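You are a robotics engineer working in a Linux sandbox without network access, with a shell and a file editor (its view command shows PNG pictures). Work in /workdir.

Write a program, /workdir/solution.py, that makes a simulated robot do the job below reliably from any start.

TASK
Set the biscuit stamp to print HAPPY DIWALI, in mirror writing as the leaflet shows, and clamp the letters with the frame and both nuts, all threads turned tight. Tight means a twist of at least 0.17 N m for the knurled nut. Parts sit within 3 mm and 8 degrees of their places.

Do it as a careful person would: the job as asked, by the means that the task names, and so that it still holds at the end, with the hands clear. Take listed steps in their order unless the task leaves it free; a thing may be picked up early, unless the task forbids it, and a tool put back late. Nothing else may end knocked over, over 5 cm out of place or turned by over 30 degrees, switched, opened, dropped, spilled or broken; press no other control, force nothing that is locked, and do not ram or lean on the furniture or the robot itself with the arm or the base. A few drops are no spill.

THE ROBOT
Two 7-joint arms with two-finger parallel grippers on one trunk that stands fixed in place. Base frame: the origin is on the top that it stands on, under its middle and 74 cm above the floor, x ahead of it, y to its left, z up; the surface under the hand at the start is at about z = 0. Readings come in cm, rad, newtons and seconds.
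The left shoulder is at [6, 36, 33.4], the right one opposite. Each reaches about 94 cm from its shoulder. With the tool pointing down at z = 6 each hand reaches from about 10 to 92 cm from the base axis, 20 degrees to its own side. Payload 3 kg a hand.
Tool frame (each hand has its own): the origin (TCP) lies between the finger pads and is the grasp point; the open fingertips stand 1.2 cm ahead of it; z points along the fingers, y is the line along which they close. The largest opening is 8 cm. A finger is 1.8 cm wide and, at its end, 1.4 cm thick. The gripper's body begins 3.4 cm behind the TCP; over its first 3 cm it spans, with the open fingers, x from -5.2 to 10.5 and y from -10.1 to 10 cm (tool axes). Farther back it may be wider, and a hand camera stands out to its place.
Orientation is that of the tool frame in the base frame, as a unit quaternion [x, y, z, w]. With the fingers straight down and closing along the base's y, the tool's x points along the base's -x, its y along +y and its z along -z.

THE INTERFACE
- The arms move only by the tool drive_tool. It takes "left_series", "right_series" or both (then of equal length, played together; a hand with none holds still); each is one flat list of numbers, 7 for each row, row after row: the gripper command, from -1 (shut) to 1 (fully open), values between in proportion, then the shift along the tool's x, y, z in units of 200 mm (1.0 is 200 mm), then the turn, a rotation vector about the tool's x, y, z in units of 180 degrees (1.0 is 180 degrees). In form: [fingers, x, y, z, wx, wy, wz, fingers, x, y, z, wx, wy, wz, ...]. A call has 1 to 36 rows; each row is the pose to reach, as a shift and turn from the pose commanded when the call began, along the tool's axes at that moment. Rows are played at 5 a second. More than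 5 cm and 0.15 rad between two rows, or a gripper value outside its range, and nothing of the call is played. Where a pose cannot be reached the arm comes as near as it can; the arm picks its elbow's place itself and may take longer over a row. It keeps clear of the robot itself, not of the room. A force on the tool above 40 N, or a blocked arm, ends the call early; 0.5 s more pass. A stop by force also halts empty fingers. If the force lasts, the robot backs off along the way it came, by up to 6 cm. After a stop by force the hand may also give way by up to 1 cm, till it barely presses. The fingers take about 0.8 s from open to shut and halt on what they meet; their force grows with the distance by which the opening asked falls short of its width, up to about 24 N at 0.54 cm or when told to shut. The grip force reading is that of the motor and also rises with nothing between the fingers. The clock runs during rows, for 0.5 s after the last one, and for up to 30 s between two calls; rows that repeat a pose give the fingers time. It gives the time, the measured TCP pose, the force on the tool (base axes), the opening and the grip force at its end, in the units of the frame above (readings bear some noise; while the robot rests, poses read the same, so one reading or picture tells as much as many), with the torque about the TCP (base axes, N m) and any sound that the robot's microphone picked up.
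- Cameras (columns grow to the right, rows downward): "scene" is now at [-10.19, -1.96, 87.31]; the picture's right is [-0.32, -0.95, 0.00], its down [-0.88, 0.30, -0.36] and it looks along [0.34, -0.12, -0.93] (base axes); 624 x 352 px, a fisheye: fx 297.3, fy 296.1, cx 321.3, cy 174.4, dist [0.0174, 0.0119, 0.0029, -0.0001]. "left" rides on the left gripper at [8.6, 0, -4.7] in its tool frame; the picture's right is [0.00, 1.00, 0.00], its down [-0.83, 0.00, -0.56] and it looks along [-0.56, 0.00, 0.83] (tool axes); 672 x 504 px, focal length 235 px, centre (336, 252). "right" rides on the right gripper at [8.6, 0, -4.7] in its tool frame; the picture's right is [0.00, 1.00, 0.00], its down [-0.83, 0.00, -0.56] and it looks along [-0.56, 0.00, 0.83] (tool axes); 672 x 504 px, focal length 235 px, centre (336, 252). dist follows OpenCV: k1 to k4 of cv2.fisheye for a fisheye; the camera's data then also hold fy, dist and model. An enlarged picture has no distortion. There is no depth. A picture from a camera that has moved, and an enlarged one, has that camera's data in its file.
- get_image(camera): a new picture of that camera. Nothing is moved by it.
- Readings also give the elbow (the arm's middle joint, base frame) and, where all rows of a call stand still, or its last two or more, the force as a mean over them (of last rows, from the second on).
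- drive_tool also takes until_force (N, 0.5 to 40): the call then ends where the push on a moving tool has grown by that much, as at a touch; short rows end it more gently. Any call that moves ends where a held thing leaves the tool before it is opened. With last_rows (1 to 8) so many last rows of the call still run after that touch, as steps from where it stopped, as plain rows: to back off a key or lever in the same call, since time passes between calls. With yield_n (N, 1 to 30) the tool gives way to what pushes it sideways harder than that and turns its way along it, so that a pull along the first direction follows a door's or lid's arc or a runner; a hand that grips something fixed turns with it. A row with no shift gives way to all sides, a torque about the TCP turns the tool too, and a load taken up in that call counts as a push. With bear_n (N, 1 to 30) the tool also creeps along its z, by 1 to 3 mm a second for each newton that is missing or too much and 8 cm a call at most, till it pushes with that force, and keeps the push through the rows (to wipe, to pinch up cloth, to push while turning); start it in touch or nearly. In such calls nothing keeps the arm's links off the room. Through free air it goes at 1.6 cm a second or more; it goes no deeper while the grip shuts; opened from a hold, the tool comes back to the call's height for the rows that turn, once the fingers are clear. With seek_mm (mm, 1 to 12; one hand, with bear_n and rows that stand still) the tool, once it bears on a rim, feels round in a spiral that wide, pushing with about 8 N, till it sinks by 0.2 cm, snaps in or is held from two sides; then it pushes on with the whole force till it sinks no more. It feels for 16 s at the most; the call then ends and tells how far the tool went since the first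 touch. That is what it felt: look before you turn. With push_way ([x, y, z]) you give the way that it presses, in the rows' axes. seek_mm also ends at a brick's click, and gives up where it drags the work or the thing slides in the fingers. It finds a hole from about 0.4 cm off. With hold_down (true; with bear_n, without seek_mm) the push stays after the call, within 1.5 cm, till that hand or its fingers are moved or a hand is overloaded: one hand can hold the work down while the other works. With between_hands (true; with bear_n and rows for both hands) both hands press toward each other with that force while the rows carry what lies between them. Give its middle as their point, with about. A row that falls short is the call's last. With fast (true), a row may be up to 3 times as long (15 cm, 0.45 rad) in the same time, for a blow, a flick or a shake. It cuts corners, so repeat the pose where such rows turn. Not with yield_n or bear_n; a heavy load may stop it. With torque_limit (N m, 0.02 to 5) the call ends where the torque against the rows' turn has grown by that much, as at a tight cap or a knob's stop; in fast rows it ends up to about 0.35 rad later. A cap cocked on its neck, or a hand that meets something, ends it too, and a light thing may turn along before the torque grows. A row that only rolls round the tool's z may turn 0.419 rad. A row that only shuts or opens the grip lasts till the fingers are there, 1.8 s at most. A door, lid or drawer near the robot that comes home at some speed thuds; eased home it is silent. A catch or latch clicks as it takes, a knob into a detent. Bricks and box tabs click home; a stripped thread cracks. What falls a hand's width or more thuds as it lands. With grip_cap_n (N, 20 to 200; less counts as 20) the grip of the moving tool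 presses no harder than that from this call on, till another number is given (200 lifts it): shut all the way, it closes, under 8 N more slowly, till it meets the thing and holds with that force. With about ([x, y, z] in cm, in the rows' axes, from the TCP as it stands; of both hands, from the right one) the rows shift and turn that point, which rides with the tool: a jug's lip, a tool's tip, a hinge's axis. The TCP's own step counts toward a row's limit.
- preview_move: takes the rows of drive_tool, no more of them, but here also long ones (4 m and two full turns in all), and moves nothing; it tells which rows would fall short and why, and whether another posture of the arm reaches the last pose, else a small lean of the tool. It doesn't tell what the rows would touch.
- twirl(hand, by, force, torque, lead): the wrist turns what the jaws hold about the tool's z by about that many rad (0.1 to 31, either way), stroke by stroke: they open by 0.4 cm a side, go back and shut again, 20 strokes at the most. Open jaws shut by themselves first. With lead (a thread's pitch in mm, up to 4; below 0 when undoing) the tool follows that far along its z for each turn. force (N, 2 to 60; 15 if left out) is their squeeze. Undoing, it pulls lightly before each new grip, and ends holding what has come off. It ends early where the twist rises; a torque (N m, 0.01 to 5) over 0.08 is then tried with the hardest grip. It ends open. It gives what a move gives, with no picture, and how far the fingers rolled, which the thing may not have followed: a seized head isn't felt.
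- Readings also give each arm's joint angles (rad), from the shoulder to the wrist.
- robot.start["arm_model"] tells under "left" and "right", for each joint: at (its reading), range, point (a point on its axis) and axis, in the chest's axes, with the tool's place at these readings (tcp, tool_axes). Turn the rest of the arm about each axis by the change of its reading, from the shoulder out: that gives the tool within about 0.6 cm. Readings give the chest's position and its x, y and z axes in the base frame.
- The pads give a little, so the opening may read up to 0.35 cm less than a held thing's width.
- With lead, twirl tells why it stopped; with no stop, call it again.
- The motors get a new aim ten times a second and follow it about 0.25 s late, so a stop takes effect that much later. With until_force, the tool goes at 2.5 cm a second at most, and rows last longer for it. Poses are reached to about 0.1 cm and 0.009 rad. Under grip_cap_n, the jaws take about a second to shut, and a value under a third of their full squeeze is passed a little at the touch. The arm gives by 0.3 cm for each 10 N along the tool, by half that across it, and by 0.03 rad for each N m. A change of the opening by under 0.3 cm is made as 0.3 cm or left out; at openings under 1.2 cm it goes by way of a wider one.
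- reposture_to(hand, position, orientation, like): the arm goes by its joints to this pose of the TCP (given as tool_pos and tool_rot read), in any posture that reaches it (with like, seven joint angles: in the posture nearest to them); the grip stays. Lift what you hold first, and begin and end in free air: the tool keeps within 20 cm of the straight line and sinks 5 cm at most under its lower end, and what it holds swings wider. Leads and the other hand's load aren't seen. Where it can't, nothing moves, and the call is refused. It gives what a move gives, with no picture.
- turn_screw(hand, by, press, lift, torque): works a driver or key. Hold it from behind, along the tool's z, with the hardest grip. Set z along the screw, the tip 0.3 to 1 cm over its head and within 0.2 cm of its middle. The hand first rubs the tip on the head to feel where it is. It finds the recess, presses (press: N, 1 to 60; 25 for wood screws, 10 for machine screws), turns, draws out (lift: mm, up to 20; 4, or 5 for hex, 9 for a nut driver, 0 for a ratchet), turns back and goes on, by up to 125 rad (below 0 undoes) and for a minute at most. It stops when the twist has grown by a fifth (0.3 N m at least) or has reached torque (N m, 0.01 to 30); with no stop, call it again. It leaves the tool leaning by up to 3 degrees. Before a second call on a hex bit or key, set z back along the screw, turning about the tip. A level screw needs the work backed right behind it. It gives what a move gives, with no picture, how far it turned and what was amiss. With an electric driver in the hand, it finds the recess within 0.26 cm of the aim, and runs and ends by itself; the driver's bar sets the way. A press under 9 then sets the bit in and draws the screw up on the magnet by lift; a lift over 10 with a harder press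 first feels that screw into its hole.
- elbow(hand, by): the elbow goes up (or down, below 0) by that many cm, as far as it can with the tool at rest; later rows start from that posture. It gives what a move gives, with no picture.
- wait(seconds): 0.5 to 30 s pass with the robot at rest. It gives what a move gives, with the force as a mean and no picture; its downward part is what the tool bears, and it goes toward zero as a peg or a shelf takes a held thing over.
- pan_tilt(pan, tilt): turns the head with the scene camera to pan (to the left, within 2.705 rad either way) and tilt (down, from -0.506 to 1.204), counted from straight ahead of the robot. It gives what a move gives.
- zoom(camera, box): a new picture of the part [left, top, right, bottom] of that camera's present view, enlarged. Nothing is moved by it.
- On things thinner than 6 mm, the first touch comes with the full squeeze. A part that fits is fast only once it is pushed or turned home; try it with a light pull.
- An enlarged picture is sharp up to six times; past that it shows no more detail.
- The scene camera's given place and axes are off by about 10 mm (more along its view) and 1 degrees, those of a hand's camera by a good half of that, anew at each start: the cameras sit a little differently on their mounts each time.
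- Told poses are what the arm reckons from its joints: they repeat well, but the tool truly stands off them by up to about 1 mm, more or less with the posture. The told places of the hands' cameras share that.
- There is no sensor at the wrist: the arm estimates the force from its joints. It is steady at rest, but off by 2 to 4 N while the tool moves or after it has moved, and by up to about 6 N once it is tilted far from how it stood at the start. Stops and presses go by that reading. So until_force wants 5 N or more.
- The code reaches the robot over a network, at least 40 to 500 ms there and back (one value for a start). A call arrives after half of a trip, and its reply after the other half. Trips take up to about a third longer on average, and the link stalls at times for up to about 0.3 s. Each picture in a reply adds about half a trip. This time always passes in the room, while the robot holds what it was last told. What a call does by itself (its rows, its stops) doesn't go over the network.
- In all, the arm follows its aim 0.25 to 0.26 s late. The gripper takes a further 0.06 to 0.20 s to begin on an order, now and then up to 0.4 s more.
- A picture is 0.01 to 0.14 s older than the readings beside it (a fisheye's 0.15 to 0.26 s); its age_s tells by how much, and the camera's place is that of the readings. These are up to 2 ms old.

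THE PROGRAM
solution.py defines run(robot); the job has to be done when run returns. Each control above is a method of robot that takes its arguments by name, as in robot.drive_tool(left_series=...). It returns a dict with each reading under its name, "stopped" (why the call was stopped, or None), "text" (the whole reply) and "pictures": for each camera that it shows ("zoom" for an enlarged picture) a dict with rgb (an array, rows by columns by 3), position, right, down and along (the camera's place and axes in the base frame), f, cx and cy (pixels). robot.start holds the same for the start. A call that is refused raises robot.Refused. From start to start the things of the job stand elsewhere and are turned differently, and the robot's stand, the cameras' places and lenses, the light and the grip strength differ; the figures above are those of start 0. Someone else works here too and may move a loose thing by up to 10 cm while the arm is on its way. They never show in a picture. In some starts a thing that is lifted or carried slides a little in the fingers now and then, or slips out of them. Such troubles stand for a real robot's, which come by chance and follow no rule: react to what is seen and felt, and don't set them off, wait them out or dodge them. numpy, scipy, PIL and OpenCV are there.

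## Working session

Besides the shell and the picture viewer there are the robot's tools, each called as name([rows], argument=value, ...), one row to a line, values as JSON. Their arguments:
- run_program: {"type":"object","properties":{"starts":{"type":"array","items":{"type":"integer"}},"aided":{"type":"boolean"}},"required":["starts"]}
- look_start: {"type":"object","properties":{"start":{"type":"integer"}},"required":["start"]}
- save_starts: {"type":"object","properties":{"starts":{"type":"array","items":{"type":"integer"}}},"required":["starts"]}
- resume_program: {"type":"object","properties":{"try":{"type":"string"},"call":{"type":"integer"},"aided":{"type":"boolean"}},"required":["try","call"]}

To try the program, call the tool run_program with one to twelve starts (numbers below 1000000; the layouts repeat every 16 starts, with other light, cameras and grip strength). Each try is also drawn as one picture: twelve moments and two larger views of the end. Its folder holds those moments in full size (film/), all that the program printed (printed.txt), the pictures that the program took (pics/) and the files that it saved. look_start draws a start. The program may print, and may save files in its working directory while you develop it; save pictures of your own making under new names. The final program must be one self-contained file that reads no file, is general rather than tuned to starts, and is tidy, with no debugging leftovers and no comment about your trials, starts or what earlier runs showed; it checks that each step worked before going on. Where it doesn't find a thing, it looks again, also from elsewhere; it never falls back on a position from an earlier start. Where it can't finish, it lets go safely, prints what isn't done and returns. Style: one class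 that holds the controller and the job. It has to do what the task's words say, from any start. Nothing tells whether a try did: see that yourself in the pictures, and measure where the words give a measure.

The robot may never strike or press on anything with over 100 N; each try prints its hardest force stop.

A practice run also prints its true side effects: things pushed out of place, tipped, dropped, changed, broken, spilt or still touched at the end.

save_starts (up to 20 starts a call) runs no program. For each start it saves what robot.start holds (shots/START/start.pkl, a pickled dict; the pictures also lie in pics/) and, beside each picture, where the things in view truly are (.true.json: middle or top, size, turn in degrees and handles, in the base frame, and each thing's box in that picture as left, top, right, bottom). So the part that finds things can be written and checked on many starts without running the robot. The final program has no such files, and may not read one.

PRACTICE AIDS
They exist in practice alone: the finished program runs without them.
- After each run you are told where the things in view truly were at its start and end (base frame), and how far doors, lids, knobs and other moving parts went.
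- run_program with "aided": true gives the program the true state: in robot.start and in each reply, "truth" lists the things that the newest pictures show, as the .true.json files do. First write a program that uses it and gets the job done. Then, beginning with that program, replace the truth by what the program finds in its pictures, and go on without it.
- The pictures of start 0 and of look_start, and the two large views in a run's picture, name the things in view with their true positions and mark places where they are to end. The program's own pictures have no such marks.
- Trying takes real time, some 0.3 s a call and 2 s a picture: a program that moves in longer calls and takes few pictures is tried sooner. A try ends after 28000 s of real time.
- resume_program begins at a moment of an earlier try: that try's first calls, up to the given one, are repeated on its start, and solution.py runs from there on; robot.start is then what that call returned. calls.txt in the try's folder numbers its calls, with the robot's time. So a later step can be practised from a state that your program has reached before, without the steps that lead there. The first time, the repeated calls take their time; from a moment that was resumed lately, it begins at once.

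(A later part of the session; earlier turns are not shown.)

```bash
cd /workdir; cat dev/src/f_perceive.py; cat dev/hook.py dev/resume.py dev/fake.py dev/ed.py dev/build.py
```

```text
    # ------------------------------------------------------------ pictures

    def scene_view(self):
        """The whole table from above, pieced together from enlarged views of the head camera."""
        for arm in self.arms:
            self.park(arm)
        whole = self.robot.get_image(camera="scene")["pictures"]["scene"]
        head = camera_of(whole)
        head.place = self.mounts["scene"] @ head.place
        above = camera_above(head, (39, 0, 0), (38, 60), 14)
        total, weight = 0, 1e-6
        for x, y in product((18, 48), (39, 13, -13, -39)):
            seen = carry(inverse(head.place), (x, y, 0))
            off_axis = np.hypot(*seen[:2])
            spot = head.centre + head.f * np.arctan2(off_axis, seen[2]) * seen[:2] / off_axis
            corner = np.clip(spot - 54, 0, np.array(head.size[::-1]) - 108).astype(int).tolist()
            picture = self.robot.zoom(camera="scene", box=corner + [k + 108 for k in corner])
            camera = camera_of(picture["pictures"]["zoom"])
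            camera.place = self.mounts["scene"] @ camera.place
            share = warp(margins(camera.size), camera, above)[..., None]
            total = total + share * warp(log_colours(picture["pictures"]["zoom"]["rgb"]), camera, above)
            weight = weight + share
        logs, covered = (total / weight).astype(np.float32), weight[..., 0] > 3
        view = view_of(above, logs, self.tints.setdefault("scene", tint_of(logs[covered])))
        view.hidden |= ~covered
        hide(view, MAST[2:] + [disc(5, 0, 5)], np.eye(4), 4)
        for arm in self.arms:
            hide(view, ARM_POST + ARM_FOOT, level(*arm.shoulder[:2]), 1)
            for *point, radius in self.body_balls(arm):
                size = radius * view.f / (view.place[2, 3] - point[2])
                cv2.circle(view.hidden, project(view, point).astype(int).tolist(), int(size), 1, -1)
        return view

    def hand_view(self, arm, point, span):
        """A picture from the hand, enlarged to show span cm to each side of the point."""
        seen = carry(inverse(self.tool(arm) @ HAND_CAMERA @ self.mounts[arm.name]), point)
        half = HAND_PICTURE / 2 / np.clip(HAND_PICTURE[1] / 2 / HAND_FOCUS * seen[2] / span, 1, 5)
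        spot = np.clip(HAND_PICTURE / 2 + HAND_FOCUS * seen[:2] / seen[2], half, HAND_PICTURE - half)
        box = np.r_[spot - half, spot + half].round().astype(int).tolist()
        picture = self.robot.zoom(camera=arm.name, box=box)["pictures"]["zoom"]
        camera, logs = camera_of(picture), log_colours(picture["rgb"])
        camera.place = camera.place @ self.mounts[arm.name]
        if arm.name not in self.tints:
            spots = project(camera, self.bare)
            spots = spots[((spots > 0) & (spots < camera.size[::-1])).all(1)]
            self.tints[arm.name] = tint_of(sample(logs, spots[None]))
        view = view_of(camera, logs, self.tints[arm.name])
        hide(view, finger_parts(self.width(arm)), self.tool(arm), int(view.f / 70))
        if self.leaflet is not None:
            hide(view, [carry(leaf, slab(21.4, 0.3, 0, 12)) for leaf in LEAVES], self.leaflet, 3)
        return view

    def vantage(self, arms, point, yaws, distance):
        """Takes a hand to where its camera looks at the point; gives that arm, or None."""
        obstacles, plans = self.obstacles(), []
        for arm, yaw, pitch in product(arms, yaws, (0, 20 * DEG)):
            tool = fingers_down(yaw * DEG, pitch)
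            tool[:3, 3] = point - carry(tool @ HAND_CAMERA, (0, 0, distance))
            if self.room_for_hand([tool], 8, obstacles)[0] > 1:
                plans.append(self.posture(arm, [tool], obstacles))
        plan = cheapest(plans)
        if plan:
            self.travel(plan)
            self.move(plan.arm, plan.stops[0], 7.0)
            return plan.arm

    def calibrate(self, arm):
        """Finds how the hand's camera sits, from views of the block."""
        views, block = [], self.block
        self.mounts[arm.name] = np.eye(4)
        for yaw, aside in ((90, 0), (180, 5), (180, -5), (270, 0)):
            middle = carry(block, (0, 0, BLOCK_TOP))
            if self.vantage([arm], middle + (0, aside, 0), [yaw], 17):
                views.append(self.hand_view(arm, middle, 12))

        def seen(values, view):
            return inverse(view.place @ pose(values[:3], values[3:6])) @ block @ pose(
                values[6:9], values[9:])

        if len(views) < 3:
            raise RuntimeError(f"the {arm.name} hand can't look at the block")
        spread = (0.5, 0.5, 0.5, 0.015, 0.015, 0.015, 1.5, 1.5, 0.01, 0.001, 0.001, 0.03)
        values, _ = fit(views, [ROUGH_BLOCK_OUTLINE], seen, spread, (70, 50, 40, 30, 16, 8))
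        values, quality = fit(views, [BLOCK_OUTLINE, POCKET_OUTLINE], seen, spread, (6, 4, 3, 3), values)
        note("calibrate", arm.name, values, quality)
        if quality < 0.6:
            raise RuntimeError(f"the block doesn't show where expected to the {arm.name} hand")
        self.mounts[arm.name] = pose(values[:3], values[3:6])
        self.block = block @ pose(values[6:9], values[9:])

    def calibrate_head(self, view, block_seen):
        """Corrects the head camera by the block, which the hands have measured."""
        error = self.block @ inverse(block_seen)
        if apart(self.block, block_seen)[0] < 4:
            place = error @ view.place
            values, _ = fit([view], [BLOCK_OUTLINE], lambda values, _: inverse(
                place @ pose(values[:3], values[3:])) @ self.block, (1, 1, 1.5, 0.015, 0.015, 0.015),
                            (8, 4, 3))
            self.mounts["scene"] = (place @ pose(values[:3], values[3:]) @ inverse(view.place)
                                    @ self.mounts["scene"])

    # ------------------------------------------------------------ finding things

    def find_large(self, view, image, outline, near, yaws, least):
        places = [level(*near, 0, yaw * DEG) for yaw in yaws]
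        score, place = match(view, image, outline.parts, places, (28, 48), 2.5)[0]
        self.dbg.append(score)
        return refine(view, [outline], place, LYING, 1.2)[0] if score > least else None

    def find_furnishings(self, view):
        """Finds the walls, the leaflet, the trays, the block and the cloth in a scene view."""
        self.dbg = []
        table = (abs(view.red) < 0.1) & (view.teal > -0.3) & (view.hidden == 0)
        rows, columns = np.flatnonzero(table.mean(1) > 0.2), np.flatnonzero(table.mean(0) > 0.1)
        self.walls = np.array([at_height(view, np.array(pixel), 0)[:2] for pixel in (
            (columns[-1] - 14, rows[-1]), (columns[0], rows[0] + 14))])
        self.bare = np.array([at_height(view, pixel[::-1] * 20, 0)
                              for pixel in np.argwhere(table[::20, ::20])])
        self.leaflet = self.find_large(view, view.red, LEAFLET_OUTLINE, (58, 0),
                                       range(-126, -53, 2), 0.15)
        if self.leaflet is not None:
            hide(view, LEAFLET_PARTS, self.leaflet, 3)
        self.trays, rest = [], Record(**{**vars(view), "hidden": view.hidden.copy()})
        for tray in TRAYS:
            place = self.find_large(rest, view.red, tray.outline, (36, 0), range(-180, 0, 3), 0.35)
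            if place is not None:
                hide(rest, tray.solids, place, 8)
                self.trays.append(Record(**vars(tray), place=facing(view, RAIL_OUTLINE, place)))
        wood = (view.teal < -0.2) & (view.yellow > 0.2)
        block = self.find_large(view, wood, BLOCK_OUTLINE, (36, 0), range(-180, 0, 3), 0.5)
        if block is None:
            raise RuntimeError("the stamp block isn't to be seen")
        if not self.seated:
            block = facing(view, POCKET_OUTLINE, block)
        elif apart(block, self.block)[1] > np.pi / 2:
            block = block @ level(0, 0, 0, np.pi)
        self.block = block
        checks = (wood & (view.red < 0.25) & (view.brass < 0.2) & (view.hidden == 0)
                  & (paint(view, [slab(10, 6, 0, 5)], inverse(view.place) @ block) == 0))
        checks = cv2.morphologyEx(checks.astype(np.uint8), cv2.MORPH_OPEN, np.ones((5, 5), np.uint8))
        self.cloth = np.zeros((0, 16))
        for blob in blobs(checks, 70):
            ring = np.float32([at_height(view, pixel, 1.5)[:2] for pixel in cv2.convexHull(blob)[:, 0]])
            middle, size, angle = cv2.minAreaRect(ring)
            if cv2.contourArea(ring) > 30 and (middle < self.walls[1] - 3).all():
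                self.cloth = np.vstack([self.cloth, boxes(level(*middle, 0, angle * DEG), [
                    slab(size[0] / 2 + 1, size[1] / 2 + 1, -5, 6)], 4)])

    def floor_under(self, point):
        if (abs(carry(inverse(self.block), point)[:2]) < (8.8, 4.6)).all():
            return BLOCK_TOP
        return TRAY_FLOOR * any((abs(carry(inverse(tray.place), point)[:2]) < tray.half).all()
                                for tray in self.trays)

    def on_floor(self, view, pixel, height):
        """The point at this pixel that is that far above whatever lies beneath it."""
        for floor in (BLOCK_TOP, TRAY_FLOOR, 0):
            point = at_height(view, pixel, floor + height)
            if self.floor_under(point) >= floor:
                break
        return point

    def identify(self, view, kind, mask, pixel):
        """The part of that kind whose colour shows at the pixel, or None."""
        if kind == "frame":
            point = self.on_floor(view, pixel, 0.9)
            ranked = match(view, mask, SOLIDS[kind],
                           [level(*point, yaw * DEG) for yaw in range(0, 180, 4)], 5, 4)
            thing = settle(view, kind, None, [ranked[0][1]], 0.6)
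            return thing if thing.quality > 0.5 else None
        choices = []
        if kind == "tile":
            top = self.on_floor(view, pixel, TILE_TOP)
            for letter, (place, doubt) in read_letter(view, top).items():
                choices.append(settle(view, kind, letter, [place], 0.15))
                choices[-1].quality += 2 * doubt
            if any(thing.quality > 0.62 for thing in choices):
                return max(choices, key=lambda thing: thing.quality)
        places = resting_poses(view, kind, pixel, self.floor_under(self.on_floor(view, pixel, 0.8)))
        ranked = match(view, mask if kind == "nut" else view.any, OUTLINES[kind][0].parts,
                       places, 0.6, 12)
        upright = next(place for _, place in ranked if tilt_of(place) < 0.1)
        choices.append(settle(view, kind, None, [upright] + [place for _, place in ranked[:4]], 0.2))
        thing = max(choices, key=lambda thing: thing.quality + 0.1 * bool(thing.letter))
        return thing if thing.quality > 0.3 else None

    def find_things(self, view, wanted):
        """The tiles, the nuts and the frame that the view shows at wanted points."""
        found, scale = [], view.f / view.place[2, 3]
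        for kind, mask, least, most in (("tile", view.red > 0.62, 0.04, 2.5),
                                        ("nut", view.brass > 0.2, 1.2, 12),
                                        ("frame", view.teal > 0.22, 15, 200)):
            for blob in blobs(mask & (view.hidden == 0), int(scale * (0.15 if kind == "nut" else 0.5))):
                pixel = (blob.min(0) + blob.max(0)) / 2
                point = self.on_floor(view, pixel, 1.5)
                sides = [at_height(view, pixel + step, point[2]) - point for step in np.eye(2)]
                if least < len(blob) * np.linalg.norm(np.cross(*sides)) < most and wanted(point):
                    found.append(self.identify(view, kind, mask, pixel))
        return [thing for thing in found if thing]

    def hide_seated(self, view):
        margin = int(0.2 * view.f / np.linalg.norm(view.place[:3, 3] - self.block[:3, 3]))
        for seat in self.seated:
            hide(view, SOLIDS[seat.kind], self.block @ seat.place, margin)
            if seat.kind == "nut":
                hide(view, SOLIDS["nut"], raised(self.block @ seat.place, NUT_HOME - NUT_START), margin)

    def update_things(self, view, wanted):
        """Brings the list of loose things up to date for the wanted points of the view."""
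        self.hide_seated(view)
        found, kept = self.find_things(view, wanted), []
        for thing in self.things:
            if wanted(middle_of(thing)) and shows(view, middle_of(thing)):
                again = settle(view, thing.kind, thing.letter, [thing.place], 0.4)
                again.quality -= 0.1
                found += [again] * int(again.quality > 0.5)
            else:
                kept.append(thing)
        self.things = []
        for thing in sorted(found, key=lambda thing: -thing.quality - 0.2 * bool(thing.letter)) + kept:
            if not any(thing.kind == known.kind and np.linalg.norm(
                    (middle_of(thing) - middle_of(known))[:2]) < (20 if thing.kind == "frame" else 1.3)
                       for known in self.things):
                self.things.append(thing)

    def survey(self):
        view = self.scene_view()
        self.unseen = [spot for spot in SEARCH_SPOTS if not shows(view, spot)]
        self.find_furnishings(view)
        self.update_things(view, lambda point: ((point[:2] > self.walls[0] + 1)
                                                & (point[:2] < self.walls[1] - 1)).all())
        note("survey", self)
        return view

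    def look_around(self, arm, point, span):
        view = self.hand_view(arm, point, span)
        for tray in self.trays:
            rim = carry(tray.place, tray.outline.points)
            near = np.linalg.norm(rim - point, axis=1) < 9
            if near.sum() > 20:
                stretch = Record(**{**vars(tray.outline), "points": tray.outline.points[near],
                                    "along": tray.outline.along[near]})
                place, quality = refine(view, [stretch], tray.place,
                                        (0.2, 0.2, 0.001, 0.001, 0.001, 0.005), 0.4)
                note("tray", place[:2, 3] - tray.place[:2, 3], quality)
                tray.place = place if quality > 0.4 else tray.place
        self.update_things(view, lambda spot: np.linalg.norm((spot - point)[:2]) < span)
        note("look", self, arm, point, span)

    def search(self, enough):
        """Looks over the table with the hands, from two sides, until enough() holds."""
        spots = sorted(SEARCH_SPOTS, key=lambda spot: spot not in self.unseen)
        if self.lost_at is not None:
            first = (*self.lost_at[:2], 0)
            spots = [first] + sorted(spots, key=lambda spot: np.linalg.norm(np.subtract(spot, first)))
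        tours = [(spot, side) for group in (spots[:3], spots[3:]) for side in (0, 1) for spot in group]
        for spot, side in tours:
            yaws = np.array((0, 45, 90, 315)) * np.sign(spot[1] or 1) * -1 + 180 * side
            arm = self.vantage(self.arms, np.array(spot, float), yaws, 25)
            if arm:
                self.look_around(arm, np.array(spot, float), 15)
                if enough():
                    return

    def locate_block(self, arm, point):
        """Measures the block anew with the hand's camera; gives the view."""
        view = self.hand_view(arm, point, 9)
        bare = Record(**{**vars(view), "hidden": view.hidden.copy()})
        self.hide_seated(bare)
        if arm.load:
            hide(bare, SOLIDS[arm.load.kind], self.tool(arm) @ arm.load.held, int(view.f / 50))
        rough, _ = refine(bare, [ROUGH_BLOCK_OUTLINE], self.block, LYING, 1.2)
        block, quality = max((refine(bare, [BLOCK_OUTLINE, POCKET_OUTLINE],
                                     level(*guess[:2, 3], 0, yaw_of(guess)),
                                     (0.2, 0.2, 0.03, 0.002, 0.002, 0.02), 0.15)
                              for guess in (self.block, rough)), key=lambda entry: entry[1])
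        note("block", self, block, quality)
        if quality < 0.5:
            raise RuntimeError("the block isn't where it was")
        self.block = block
        return view

    def measure_load(self, arm):
        """Measures how the part sits in the fingers, in case it has slid."""
        load, tool = arm.load, self.tool(arm)
        view = self.hand_view(arm, carry(tool @ load.held, (0, 0, 0.6)), 9 if load.kind == "frame" else 2.5)
        spread = (0.08, 0.05, 0.04, 0.01, 0.03, 0.02)
        best, quality = refine(view, outlines_of(load), tool @ load.held, spread, 0.25, tool)
        first = quality
        for down, pitch in product((-0.4, 0, 0.4, 0.8), (0, 0.25, -0.25)) if quality < 0.75 else ():
            guess = tool @ pose((0, 0, down), (0, pitch, 0)) @ load.held
            place, other = refine(view, outlines_of(load), guess, (0.2, 0.1, 0.2, 0.02, 0.08, 0.05), 0.4, tool)
            if other > quality + 0.05:
                best, quality = place, other
        note("load", self, arm, inverse(tool) @ best, first, quality)
        if quality < 0.4:
            raise RuntimeError(f"the {name_of(load)} doesn't sit well in the fingers")
        load.held = inverse(tool) @ best

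    def seen_offset(self, view, seat):
        """How far above its seat a part appears to be, or None if it doesn't show there."""
        outlines = [LETTERS[seat.letter]] if seat.letter else OUTLINES[seat.kind]
        tries = [refine(view, outlines, raised(self.block @ seat.place, up),
                        (0.03, 0.03, 0.3, 0.005, 0.005, 0.02), 0.25) for up in (0, -0.6, 0.6)]
        place, quality = max(tries, key=lambda entry: entry[1])
        note("seen", name_of(seat), (inverse(self.block @ seat.place) @ place)[:3, 3], quality)
        return (inverse(self.block @ seat.place) @ place)[2, 3] if quality > 0.5 else None

    def in_place(self, view, seat):
        offset = self.seen_offset(view, seat)
        return offset is not None and offset < 0.25
# ---- dev hook
import pickle, time, traceback, base64
np.set_printoptions(precision=2, suppress=True, linewidth=200)
RESUME = None
STATES = {}
class Spy:
    def __init__(s, robot):
        s.r = robot; s.start = robot.start; s.Refused = robot.Refused; s.n = 0; s.truth = []; s.t = 0; s.pics = 0
    def __getattr__(s, name):
        f = getattr(s.r, name)
        def g(**k):
            s.n += 1
            try:
                out = f(**k)
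            except s.Refused as e:
                say('REFUSED', name, str(e)[:300]); raise
            if out.get('truth'): s.truth = out['truth']
            if 'time_s' in out: s.t = out['time_s']
            if out.get('pictures'): s.pics += 1
            if name == 'reposture_to' and out.get('stopped'): say('STOP', out['text'][:300])
            if name == 'drive_tool' and ('short' in out['text'] or (out.get('stopped') and 'until_force' not in k and 'torque_limit' not in k)): say('TEXT', ' '.join(l for l in out['text'].split('\n') if not l.startswith(('left_', 'right_', 'chest', 'head', 'time_s', 'truth')))[:400])
            return out
        return g
SPY = None
import builtins
LOG = open('log.txt', 'w')
def say(*a):
    builtins.print(f'[{SPY.n} {SPY.t:.0f}s]', *a, file=LOG, flush=True)
def print(*a):
    say('!!', *a); builtins.print(*a)
def truth_of(thing, place=None):
    place = thing.place if place is None else place
    key = {'tile': 'tile', 'nut': 'nut', 'frame': 'teal'}[thing.kind]
    mid = middle_of(Record(kind=thing.kind, place=place))
    c = [t for t in SPY.truth if key in t['name']]
    if not c: return ''
    t = min(c, key=lambda t: np.linalg.norm(np.subtract(t['centre'], mid)))
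    if np.linalg.norm(np.subtract(t['centre'], mid)) > 2.5: return ' NOTRUTH'
    dy = (np.degrees(yaw_of(place)) - t['yaw'] + 90) % 180 - 90
    nm = t['name'].split()[1].upper() if thing.kind == 'tile' else ''
    return f" err{mid - t['centre']}" + (f'{dy:.0f}' if thing.kind != 'nut' else '') + (f' IS {nm}' if nm != (thing.letter or '') else '')
def brief(t):
    return f"{t.letter or t.kind}{middle_of(t)}{np.degrees(yaw_of(t.place)):.0f}" + (f' tilt{np.degrees(tilt_of(t.place)):.0f}' if tilt_of(t.place) > .06 else '') + f" q{getattr(t, 'quality', 0):.2f}"
def block_truth(b):
    t = [t for t in SPY.truth if 'block' in t['name']]
    return f"err{b[:2, 3] - t[0]['centre'][:2]}{np.degrees(yaw_of(b)) - t[0]['yaw']:.1f}" if t else ''
def note(what, *a):
    if what == 'calibrate': say(what, a[0], a[1][:3], a[1][3:6] * 100, a[1][6:9], a[1][9:] * 100, round(a[2], 2))
    elif what == 'survey':
        c = a[0]; say(what, np.array(c.dbg), c.block[:2, 3], block_truth(c.block), '; '.join(brief(t) for t in c.things))
    elif what == 'look':
        c, arm, p, span = a
        say(what, arm.name, '; '.join(brief(t) + truth_of(t) for t in c.things if np.linalg.norm((middle_of(t) - p)[:2]) < span))
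    elif what == 'block':
        c, b, q = a; say(what, (b - c.block)[:3, 3], f'{np.degrees(yaw_of(b) - yaw_of(c.block)):.2f} q{q:.2f}', block_truth(b))
    elif what == 'load':
        c, arm, held, first, q = a
        say(what, (held - arm.load.held)[:3, 3], np.degrees(turn_between(arm.load.held, held)), f'q{first:.2f} {q:.2f}', truth_of(arm.load, c.tool(arm) @ held))
    elif what == 'plan':
        p = a[1]
        say(what, p and f"{p.arm.name} {brief(p.grip.thing)} cost{p.cost:.1f} pitch{np.degrees(np.arcsin(p.grip.tool[2, 0])):.0f} yaw{np.degrees(yaw_of(p.grip.tool)):.0f} open{p.grip.opening:.1f} {'direct' if p.direct else 'STAGE'} {'at hand' if p.grip.at_hand else ''}")
    elif what == 'touch':
        c, arm, goal = a; say('TOUCH', (c.tool(arm) - goal)[:3, 3], c.read(arm, 'force'))
    elif what == 'grip':
        c, arm, g = a; say(what, c.width(arm), round(g.width, 2), (c.tool(arm) - g.tool)[:3, 3], c.read(arm, 'force'))
    elif what == 'insert':
        c, arm, off, h, goal = a; say(what, off, f'h{h:.2f}', (c.tool(arm) - goal)[:3, 3], c.read(arm, 'force'), bool(c.readings['stopped']))
    elif what == 'stroke':
        c, arm, count, start = a; say(what, count, c.width(arm), f'{np.degrees(turn_between(start, c.tool(arm))[2]):.0f}', (c.tool(arm) - start)[:3, 3], c.read(c.other(arm), 'force'), c.read(arm, 'torque')[2], (c.readings['stopped'] or '')[:110])
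    elif what == 'step':
        c = a[0]; say('=====', a[1], f'cpu{time.process_time():.0f} pics{SPY.pics}')
        STATES[SPY.n] = pickle.dumps((SPY.n, dump_state(c)))
    else: say(what, *[np.round(x, 2) if isinstance(x, (float, np.floating)) else x for x in a])
def dump_state(c):
    d = {k: v for k, v in vars(c).items() if k != 'robot'}
    d['readings'] = {k: v for k, v in c.readings.items() if k not in ('pictures', 'truth', 'arm_model')}
    seats = TILE_SEATS + [FRAME_SEAT] + NUT_SEATS
    for k in ('seated', 'tight'): d[k] = [[s is x for s in seats].index(True) for x in d[k]]
    return d
VIEWS = {}
_hand_view, _scene_view = Stamper.hand_view, Stamper.scene_view
def hand_view(c, arm, point, span):
    view = _hand_view(c, arm, point, span)
    VIEWS[SPY.n] = pickle.dumps((SPY.pics, dump_state(c), arm.name, point, span, SPY.truth))
    return view
def scene_view(c):
    view = _scene_view(c)
    VIEWS[SPY.n] = pickle.dumps((SPY.pics - 8, dump_state(c), 'scene', None, None, SPY.truth))
    return view
Stamper.hand_view, Stamper.scene_view = hand_view, scene_view
def run(robot):
    global SPY
    SPY = Spy(robot)
    try:
        if RESUME:
            SPY.n, d = pickle.loads(base64.b64decode(RESUME))
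            c = Stamper.__new__(Stamper); vars(c).update(d); c.robot = SPY; c.readings = robot.start
            seats = TILE_SEATS + [FRAME_SEAT] + NUT_SEATS
            c.seated = [seats[k] for k in c.seated]; c.tight = [seats[k] for k in c.tight]
            c.readings = SPY.wait(seconds=0.5)
            Stamper.rise = lambda s: None
        else:
            c = Stamper(SPY)
        globals().get('job', Stamper.work)(c)
    except Exception:
        print(traceback.format_exc())
    pickle.dump((STATES, VIEWS), open('dev.pkl', 'wb'))
    say('END', f'cpu{time.process_time():.0f} pics{SPY.pics}')
"""python dev/resume.py RUN CALL [hooks] : builds a solution that goes on from a saved state"""
import sys,os,base64,glob
run,call=sys.argv[1],int(sys.argv[2])
import pickle
f=glob.glob(f'/workdir/runs/{run}*/dev.pkl')[0]
open('/tmp/res.py','w').write('RESUME=%r\n'%base64.b64encode(pickle.load(open(f,'rb'))[0][call]))
os.system('python /workdir/dev/build.py /workdir/dev/hook.py /tmp/res.py '+' '.join(sys.argv[3:])); print(f)
import sys,pickle,os,time; sys.path.insert(0,'/workdir/dev')
os.system('python /workdir/dev/build.py lib')
from lib import *
np.set_printoptions(precision=2,suppress=True,linewidth=170)
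def load(n): return pickle.load(open(n+'.pkl','rb'))
class Fake:
    class Refused(Exception): pass
    def __init__(s,n):
        s.n=n; s.start=pickle.load(open(f'/workdir/shots/{n}/start.pkl','rb')); s.k=0
    def get_image(s,camera): s.k=0; return {'pictures':{'scene':load(f'/workdir/data/{s.n}/s')['pic']}}
    def zoom(s,camera,box):
        k=s.k; s.k+=1; return {'pictures':{'zoom':load(f'/workdir/data/{s.n}/s{k//4}{k%4}')['pic']}}
def stamper(n):
    c=Stamper(Fake(n)); d=load(f'/workdir/data/{n}/s00'); c.readings=d['read']
    for a in c.arms:
        a.parked=True; j=solve_arm(a,level(40,a.shoulder[1],38)@fingers_down(np.pi)); a.rest=j[awkwardness(a,j).argmin()]
    return c
def truths(n):
    import glob; T={}
    for f in sorted(glob.glob(f'/workdir/data/{n}/*.pkl')):
        for t in load(f[:-4])['truth']: T[t['name'],tuple(np.round(t['centre'],0)) if 'tile' in t['name'] or 'nut' in t['name'] else 0]=t
    return list(T.values())
def show(view,items,path=None,crop=None,S=1):
    im=np.clip(np.exp(view.any)-6,0,255).astype(np.uint8); im[view.hidden>0]=im[view.hidden>0]//2+np.uint8([0,0,70])
    im=cv2.resize(im,None,fx=S,fy=S,interpolation=cv2.INTER_CUBIC)
    for o,T in items:
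        seen=inverse(view.place)@T; p,n,d,w=find_edges(view,o,seen,3); uv=pixels(view,carry(seen,p))
        ok=(w>.5)&(abs((uv*n).sum(1)-d)<1.5)
        for u,k in zip(uv,ok): cv2.circle(im,tuple(np.round(((u+.5)*S-.5)*8).astype(int).tolist()),6,(0,255,0) if k else (255,0,255),-1,cv2.LINE_AA,3)
    if path: cv2.imwrite(path,im[...,::-1])
    return im
def state(n):
    c=stamper(n); vars(c).update(pickle.load(open(f'/tmp/state{n}.pkl','rb'))); return c
import glob,json
from PIL import Image
class Replay:
    class Refused(Exception): pass
    def __init__(s,files): s.files=list(files)
    def pic(s):
        f=s.files.pop(0); d=json.load(open(f[:-4]+'.json')); d['rgb']=np.array(Image.open(f).convert('RGB')); s.last=f; return d
    def zoom(s,**k): return {'pictures':{'zoom':s.pic()}}
    def get_image(s,**k): return {'pictures':{'scene':s.pic()}}
def restore(d,robot=None):
    c=Stamper.__new__(Stamper); vars(c).update(d); c.robot=robot
    seats=TILE_SEATS+[FRAME_SEAT]+NUT_SEATS
    c.seated=[seats[k] for k in c.seated]; c.tight=[seats[k] for k in c.tight]; return c
def devpkl(run): return pickle.load(open(glob.glob(f'/workdir/runs/{run}*/dev.pkl')[0],'rb'))
def replay(run,call):
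    """stamper, arm, point, span, truth as they were at that picture"""
    k,d,name,point,span,truth=pickle.loads(devpkl(run)[1][call])
    files=[f for f in sorted(glob.glob(f'/workdir/runs/{run}*/pics/*.png'),key=lambda f:int(os.path.basename(f).split('_')[0])) if not os.path.basename(f).startswith('000')]
    c=restore(d,Replay(files[k-1:]))
    return c,next((a for a in c.arms if a.name==name),None),point,span,truth
def at_step(run,call): return restore(pickle.loads(devpkl(run)[0][call])[1])
import glob
def sub(old,new,count=1):
    hits=[f for f in sorted(glob.glob('/workdir/dev/src/*.py')) if old in open(f).read()]
    assert len(hits)==1,(hits,old)
    s=open(hits[0]).read(); assert s.count(old)==count,(s.count(old),old)
    open(hits[0],'w').write(s.replace(old,new))
def method(name,new,indent='    '):
    """replaces a whole def"""
    import re
    hits=[f for f in sorted(glob.glob('/workdir/dev/src/*.py')) if f'\n{indent}def {name}(' in open(f).read()]
    assert len(hits)==1,(hits,name)
    s=open(hits[0]).read(); a=s.index(f'\n{indent}def {name}(')+1
    m=re.search(r'\n+(?=(%s)?[^\s)])'%indent if indent else r'\n+(?=[^\s)])',s[a+5:])
    b=a+5+m.start() if m else len(s.rstrip('\n'))
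    open(hits[0],'w').write(s[:a]+new.strip('\n')+s[b:])
"""python dev/build.py [hook.py ...]  -> /workdir/solution.py ; with 'lib' writes dev/lib.py only"""
import glob,sys,os
here=os.path.dirname(os.path.abspath(__file__))
text=''.join(open(f).read() for f in sorted(glob.glob(here+'/src/*.py')))
open(here+'/lib.py','w').write(text)
if 'lib' not in sys.argv:
    for h in sys.argv[1:]: text+='\n\n'+open(h).read()
    open(here+'/../solution.py','w').write(text)
```

```bash
cd /workdir; cat dev/src/d_vision.py; cat /tmp/t6.py /tmp/job2.py
```

```text
# ---------------------------------------------------------------- seeing

# How far the pose of a thing that lies flat may be off its guess: shifts, then turns.
LYING = (0.4, 0.4, 0.02, 0.002, 0.002, 0.08)
SEARCH_SPOTS = list(product((15, 36, 57), (-42, 42, 0, -21, 21), (0,)))


def camera_of(picture):
    axes = Rotation.from_matrix(np.c_[picture["right"], picture["down"], picture["along"]])
    return Record(place=pose(picture["position"], axes.as_rotvec()), f=picture["f"],
                  centre=np.array([picture["cx"], picture["cy"]]) - 0.5,
                  size=picture["rgb"].shape[:2])


def camera_above(camera, middle, half, scale):
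    """A camera at the same spot that looks straight down, with scale pixels to the cm."""
    place = pose(camera.place[:3, 3])
    place[:3, :3] = (0, -1, 0), (-1, 0, 0), (0, 0, -1)
    size = (2 * np.broadcast_to(half, 2) * scale).astype(int)
    seen = carry(inverse(place), middle)
    return Record(place=place, f=scale * seen[2], centre=size[::-1] / 2 - scale * seen[:2],
                  size=tuple(size))


def lens_of(camera):
    return np.array([(camera.f, 0, camera.centre[0]), (0, camera.f, camera.centre[1]), (0, 0, 1)])


def warp(image, camera, onto):
    mapping = lens_of(camera) @ (inverse(camera.place) @ onto.place)[:3, :3]
    return cv2.warpPerspective(image, mapping @ np.linalg.inv(lens_of(onto)), onto.size[::-1],
                               flags=cv2.INTER_LINEAR | cv2.WARP_INVERSE_MAP,
                               borderMode=cv2.BORDER_REPLICATE)


def margins(size):
    """Each pixel's distance from the picture's border."""
    rows, columns = (np.minimum(np.arange(n), np.arange(n)[::-1]) for n in size)
    return np.minimum.outer(rows, columns).astype(np.float32)


def log_colours(rgb):
    return np.log(cv2.GaussianBlur(rgb.astype(np.float32), (0, 0), 0.8) + 6)


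def tint_of(logs):
    """The tint of the green table top among these pixels, as red and blue over green."""
    tints = (logs[..., ::2] - logs[..., 1:2]).reshape(-1, 2)
    return np.median(tints[tints.sum(1) < np.percentile(tints.sum(1), 60)], 0)


def view_of(camera, logs, table_tint):
    """A picture as channels that tell the materials from the table, whatever the light."""
    a, b = (logs[..., k] - logs[..., 1] - np.float32(tint) for k, tint in zip((0, 2), table_tint))
    return Record(**vars(camera), any=logs, red=a + b, teal=-a, yellow=-b, brass=-b - abs(a),
                  wood=np.minimum(a - b, 0.35), dark=-logs[..., 1], hidden=np.zeros(camera.size, np.uint8))


def pixels(camera, seen):
    """Where points given in the camera's own frame appear."""
    return seen[..., :2] / np.maximum(seen[..., 2:], 0.3) * camera.f + camera.centre


def project(camera, points):
    return pixels(camera, carry(inverse(camera.place), points))


def at_height(camera, pixel, z):
    ray = camera.place[:3, :3] @ np.r_[(pixel - camera.centre) / camera.f, 1]
    return camera.place[:3, 3] + ray * (z - camera.place[2, 3]) / min(ray[2], -1e-3)


def sample(image, spots, mode=cv2.INTER_LINEAR):
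    return cv2.remap(image, spots.astype(np.float32), None, mode, borderMode=cv2.BORDER_REPLICATE)


def paint(camera, parts, seen):
    """The silhouette of parts whose pose in the camera's frame is seen."""
    mask = np.zeros(camera.size, np.uint8)
    for part in parts:
        corners = carry(seen, part.reshape(-1, 3))
        if corners[:, 2].max() > 0.5:
            hull = cv2.convexHull(np.round(pixels(camera, corners) * 16).astype(np.int32))
            cv2.fillConvexPoly(mask, hull, 1, shift=4)
    return mask


def hide(view, parts, place, margin):
    mask = paint(view, parts, inverse(view.place) @ place)
    view.hidden |= cv2.dilate(mask, np.ones((2 * margin + 1,) * 2, np.uint8))


def shows(view, point):
    column, row = project(view, point).astype(int)
    return 0 <= row < view.size[0] and 0 <= column < view.size[1] and not view.hidden[row, column]


def edge_field(image):
    """Edges as vectors of the doubled angle, so that dark on light and light on dark agree."""
    image = cv2.GaussianBlur(image.astype(np.float32), (0, 0), 1.0)
    slope = (cv2.Sobel(image, cv2.CV_32F, 1, 0) + 1j * cv2.Sobel(image, cv2.CV_32F, 0, 1)) / 8
    square = np.atleast_3d(slope ** 2).mean(2)
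    return np.dstack([square.real, square.imag]).astype(np.float32), abs(square)[..., None]


def match(view, image, parts, places, reach, scale, faint=0.02):
    """Slides each pose up to reach cm and ranks them by how much of the outline is seen."""
    corners = np.vstack([carry(place, np.vstack(parts).reshape(-1, 3)) for place in places])
    z = np.median(corners[:, 2])
    spots = corners + (corners - view.place[:3, 3]) * (corners[:, 2:] - z) / (
        view.place[2, 3] - corners[:, 2:])
    middle, half = (spots.min(0) + spots.max(0)) / 2, np.ptp(spots, axis=0)[:2] / 2 + 4 / scale
    small, large = (camera_above(view, middle, half + extra, scale) for extra in (0, reach))
    shrink = view.f / np.linalg.norm(middle - view.place[:3, 3]) / scale
    field, strength = edge_field(
        warp(cv2.GaussianBlur(image.astype(np.float32), (0, 0), 0.4 * shrink), view, large))
    clear = warp(margins(view.size) * (view.hidden == 0), view, large)[..., None] > 2
    field = (field * clear / (strength + faint ** 2)).astype(np.float32)
    ranked = []
    for place in places:
        template, strength = edge_field(paint(small, parts, inverse(small.place) @ place))
        _, score, _, spot = cv2.minMaxLoc(cv2.matchTemplate(field, template, cv2.TM_CCORR))
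        shift = (small.centre + spot - large.centre)[::-1] / -scale
        ranked.append((score / strength.sum(), level(*shift) @ place))
    return sorted(ranked, key=lambda entry: -entry[0])


def find_edges(view, outline, seen, reach):
    """For the model's points on its silhouette: the normal, the edge found along it, a weight."""
    points = carry(seen, outline.points)
    spots = pixels(view, points)
    along = pixels(view, points + 0.01 * outline.along @ seen[:3, :3].T) - spots
    along /= np.maximum(np.linalg.norm(along, axis=1, keepdims=True), 1e-9)
    normals = along[:, ::-1] * (1, -1)
    sides = sample(paint(view, outline.parts, seen),
                   spots[:, None] + normals[:, None] * [[-1.8], [1.8]], cv2.INTER_NEAREST)
    normals *= np.where(sides[:, :1] > sides[:, 1:], 1, -1)
    keep = ((sides[:, 0] != sides[:, 1]) & (points[:, 2] > 1)
            & ((spots > 3) & (spots < np.array(view.size[::-1]) - 4)).all(1)
            & (sample(view.hidden, spots[None], cv2.INTER_NEAREST)[0] == 0))
    if outline.facing:
        toward = inverse(seen)[:3, 3] - outline.points
        keep &= (np.cross(outline.along, (0, 0, 1)) * toward).sum(1) > 0.3
    spots, along, normals = spots[keep], along[keep], normals[keep]
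    if not keep.any():
        return outline.points[keep], normals, np.zeros(0), np.zeros(0)
    steps = np.arange(-reach - 1, reach + 2.0)
    profile = np.mean([sample(getattr(view, outline.colour),
                              (spots + k * along)[:, None] + normals[:, None] * steps[:, None])
                       for k in (-1.5, 0, 1.5)], 0)
    slope = (profile[:, :-2] - profile[:, 2:]) / 2
    slope = np.sqrt((slope ** 2).mean(2)) if slope.ndim == 3 else np.maximum(slope, 0)
    best = np.clip((slope * np.exp(-0.5 * (steps[1:-1] / reach) ** 2)).argmax(1), 1, 2 * reach - 1)
    before, peak, after = (slope[np.arange(len(best)), best + k] for k in (-1, 0, 1))
    fine = np.clip(0.5 * (before - after) / np.minimum(before - 2 * peak + after, -1e-6), -1, 1)
    return (outline.points[keep], normals, (spots * normals).sum(1) + steps[best + 1] + fine,
            np.clip((peak - 0.008) / 0.025, 0, 1))


def fit(views, outlines, seen, spread, reaches, start=None):
    """Finds the unknowns of seen(unknowns, view), each zero give or take its spread, that lay
    the outlines on the pictures' edges. Also gives the share of the outlines that then fits."""
    spread = np.asarray(spread, float)
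    unknowns = np.zeros(len(spread)) if start is None else start
    for reach in reaches:
        found = [(view, find_edges(view, outline, seen(unknowns, view), reach))
                 for view in views for outline in outlines]
        weights = np.concatenate([edges[3] for _, edges in found])
        if len(weights) < 8:
            return unknowns, 0.0

        def misses(values):
            return np.concatenate([(pixels(view, carry(seen(values, view), points)) * normals).sum(1)
                                   - edges for view, (points, normals, edges, _) in found])

        miss = misses(unknowns)
        slopes = np.stack([misses(unknowns + nudge) - miss
                           for nudge in np.diag(spread / 100)], 1) * 100
        step, noise = np.zeros(len(spread)), max(0.5, reach / 6)
        for slack in (3, 2, 1, 1, 1):
            trust = weights / (1 + ((miss + slopes @ step) / (slack * noise)) ** 2) / (2 * noise) ** 2
            step = np.linalg.solve(slopes.T @ (slopes * trust[:, None]) + np.eye(len(spread)),
                                   -slopes.T @ (trust * miss) - unknowns / spread)
        unknowns, miss = unknowns + step * spread, miss + slopes @ step
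    return unknowns, float(np.mean(weights * (abs(miss) < 1.5)))


def refine(view, outlines, place, spread, reach, pivot=None):
    """Fits one pose, by shifts and turns about the pivot, to edges up to reach cm away."""
    pivot = pose(place[:3, 3]) if pivot is None else pivot

    def moved(values):
        return pivot @ pose(values[:3], values[3:]) @ inverse(pivot) @ place

    widest = reach * view.f / np.linalg.norm(place[:3, 3] - view.place[:3, 3])
    reaches = np.geomspace(max(widest, 4), 3, 5).round().astype(int)
    values, quality = fit([view], outlines, lambda values, _: inverse(view.place) @ moved(values),
                          spread, reaches)
    return moved(values), quality


def facing(view, outline, place):
    """The pose or its half turn, whichever the outline fits better."""
    return max((place, place @ level(0, 0, 0, np.pi)),
               key=lambda turn: refine(view, [outline], turn, LYING, 0.2)[1])


def blobs(mask, joining):
    """Pixels (column, row) of each patch of the mask, bridging gaps of that many pixels."""
    joined = cv2.dilate(mask.astype(np.uint8), np.ones((joining, joining), np.uint8))
    count, labels = cv2.connectedComponents(joined)
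    return [np.c_[columns, rows][labels[rows, columns] == k] for k in range(1, count)]


def letter_templates():
    camera = Record(f=64e3, centre=np.array([79.5, 79.5]), size=(160, 160))
    names = list(product(LETTERS, np.arange(0, 360, 5) * DEG))
    return names, np.array([cv2.resize(
        paint(camera, LETTERS[letter].parts, level(0, 0, 1e3, yaw)).astype(np.float32), (40, 40),
        interpolation=cv2.INTER_AREA) for letter, yaw in names])


TEMPLATE_NAMES, TEMPLATES = letter_templates()
TEMPLATE_PIXEL = 1 / 16


def read_letter(view, top):
    """The likeliest letters of an upright tile with its top near that point, each with its pose."""
    ticks = np.arange(-24.5, 25) * TEMPLATE_PIXEL
    grid = top + np.stack(np.meshgrid(ticks, ticks, [0]), -1)[:, :, 0]
    patch = np.clip(sample(view.red, project(view, grid)) * 2.5 - 1.1, 0, 1)
    sight = top - view.place[:3, 3]
    flank = 0.26 * sight[:2] / sight[2] / TEMPLATE_PIXEL
    templates = np.max([np.roll(TEMPLATES, np.round(flank * share).astype(int), (2, 1))
                        for share in (0, 0.5, 1)], 0).reshape(-1, 1600)
    windows = np.lib.stride_tricks.sliding_window_view(patch, (40, 40)).reshape(-1, 1600)
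    shared = templates @ windows.T
    likeness = shared / ((templates ** 2).sum(1)[:, None] + (windows ** 2).sum(1) - shared)
    readings = {}
    for best in np.argsort(-likeness.max(1)):
        if likeness[best].max() > max(0.55, likeness.max() - 0.1):
            letter, yaw = TEMPLATE_NAMES[best]
            shift = (np.array(divmod(likeness[best].argmax(), 11))[::-1] - 5) * TEMPLATE_PIXEL
            readings.setdefault(letter, (level(*top[:2] + shift, top[2] - TILE_TOP, yaw),
                                         likeness[best].max() - likeness.max()))
    return readings


def resting_poses(view, kind, pixel, floor):
    """The ways in which a part can lie on that floor with its coloured portion at the pixel."""
    anchor = (0, 0, 2.25 if kind == "tile" else 0.5)
    places = []
    for turn, yaws in RESTS[kind]:
        rest = raised(pose(turn=turn), floor - lowest(kind, pose(turn=turn)))
        for yaw in range(0, yaws, 10):
            place = level(0, 0, 0, yaw * DEG) @ rest
            point = carry(place, anchor)
            places.append(pose(at_height(view, pixel, point[2]) - point) @ place)
    return places


def settle(view, kind, letter, places, reach):
    """The thing that fits best from these guesses. From close by, it may also be found leaning."""
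    thing = Record(kind=kind, letter=letter, quality=-1,
                   close=np.linalg.norm(places[0][:3, 3] - view.place[:3, 3]) < 20)
    for place in places:
        place, quality = refine(view, outlines_of(thing), place, LYING, reach)
        quality -= 0.1 * (tilt_of(place) > 1)
        if quality > thing.quality:
            thing.place, thing.quality = place, quality
    if kind == "frame" or thing.close and thing.quality < 0.62:
        spread = (0.4, 0.4, 0.4 if thing.close else 0.02, 0.15, 0.15, 0.1)
        place, quality = refine(view, outlines_of(thing), thing.place, spread, 2 * reach)
        sunk = lowest(kind, place) < min(lowest(kind, thing.place), POCKET_FLOOR) - 0.2
        if quality > thing.quality + 0.15 and not sunk or kind == "frame":
            thing.place, thing.quality = place, quality
    return thing
import sys; sys.path.insert(0,'/workdir/dev')
from fake import *
import lib
def corrected(n):
    c=stamper(n); v=c.scene_view(); c.find_furnishings(v); seen=c.block
    B=[t for t in truths(n) if 'block' in t['name']][0]; c.block=level(*B['centre'][:2],0,B['yaw']*DEG)
    c.calibrate_head(v,seen); c.survey(); return c
if __name__=='__main__':
  for n in map(int,sys.argv[1:]):
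    c=corrected(n); pickle.dump({k:v for k,v in vars(c).items() if k!='robot'},open(f'/tmp/state{n}.pkl','wb')); out=[]
    for seat in TILE_SEATS+[FRAME_SEAT]+NUT_SEATS:
        th=[t for t in c.things if (t.kind,t.letter)==(seat.kind,seat.letter)] or [t for t in c.things if (t.kind,t.letter)==(seat.kind,None)]
        t0=time.time()
        if not th: out.append(name_of(seat)+' MISSING'); c.seated.append(seat); continue
        p=th[0].letter==seat.letter and c.plan_pick(th,seat) or c.plan_pick(th,None); t=time.time()-t0
        if not p: out.append(f'{name_of(seat)} NOPLAN{middle_of(th[0])[:2].round()} {t:.0f}s'); c.things=[x for x in c.things if x is not th[0]]
        else:
            g=p.grip; pitch=np.degrees(np.arcsin(g.tool[2,0]))
            out.append(f"{seat.letter or seat.kind}:{p.arm.name[0]}{p.cost:.1f}"+(f' p{pitch:.0f}' if abs(pitch)>3 else '')+('' if p.direct else ' STAGE')+(f'@{middle_of(g.thing)[:2].round()}' if p.cost>4 or not p.direct else '')+(f' {t:.0f}s' if t>4 else ''))
            c.things=[x for x in c.things if x is not g.thing]
        c.seated.append(seat)
    for seat in NUT_SEATS:
        p=c.plan_tightening(seat,NUT_SEATS[seat is NUT_SEATS[0]]); out.append('T:'+(f'{p.turn.arm.name[0]}{p.cost:.1f}' if p else 'NONE'))
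    print(n,np.array(c.dbg),[round(yaw_of(t.place)/DEG) for t in c.trays],' '.join(out),flush=True)
def job(self):
    for seat in NUT_SEATS[::-1]:
        far = NUT_SEATS[seat is NUT_SEATS[0]]
        plan = self.plan_tightening(seat, far)
        arm, holder = plan.turn.arm, plan.hold.arm
        self.travel(plan.hold)
        self.straddle(holder, far, np.arctan2(0, far.place[0, 3]), -20 * DEG, 2.9)
        self.swing(arm, plan.turn.joints[0])
        self.straddle(arm, seat, seat.stroke[0], 0.0, 3.05)
        rows = 5 if seat is NUT_SEATS[1] else 9
        sweep = [arm.aim @ level(0, 0, 0, angle) for angle in np.linspace(0, np.ptp(seat.stroke), rows)]
        for count, limit in enumerate([0.2] * 38 + [0.25, 0.25, 0.3, 0.3, 0.35, 0.35, 0.4, 0.4, 0.5, 0.5]):
            self.set_fingers(arm, 0.0)
            self.drive(arm, [(0.0, tool) for tool in sweep[1:]], torque_limit=limit)
            note('stroke', self, arm, (count, limit), sweep[0])
            back = int(turn_between(sweep[0], arm.aim)[2] / np.ptp(seat.stroke) * (rows - 1) - 0.01)
            self.drive(arm, [(3.05, tool) for tool in [arm.aim] + sweep[max(back, 0)::-1]])
        self.release(arm, 3.05)
        self.seen_offset(self.locate_block(arm, carry(self.block, seat.place[:3, 3])), seat)
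        self.release(holder, 3.3)
        note('step', self, 'parted')
        for a in self.arms: self.move(a, raised(a.aim, 8))
        for a in (holder, arm): self.move(a, pose((0, 10 * np.sign(a.shoulder[1]), 5)) @ a.aim)
        for a in self.arms: self.park(a)
```

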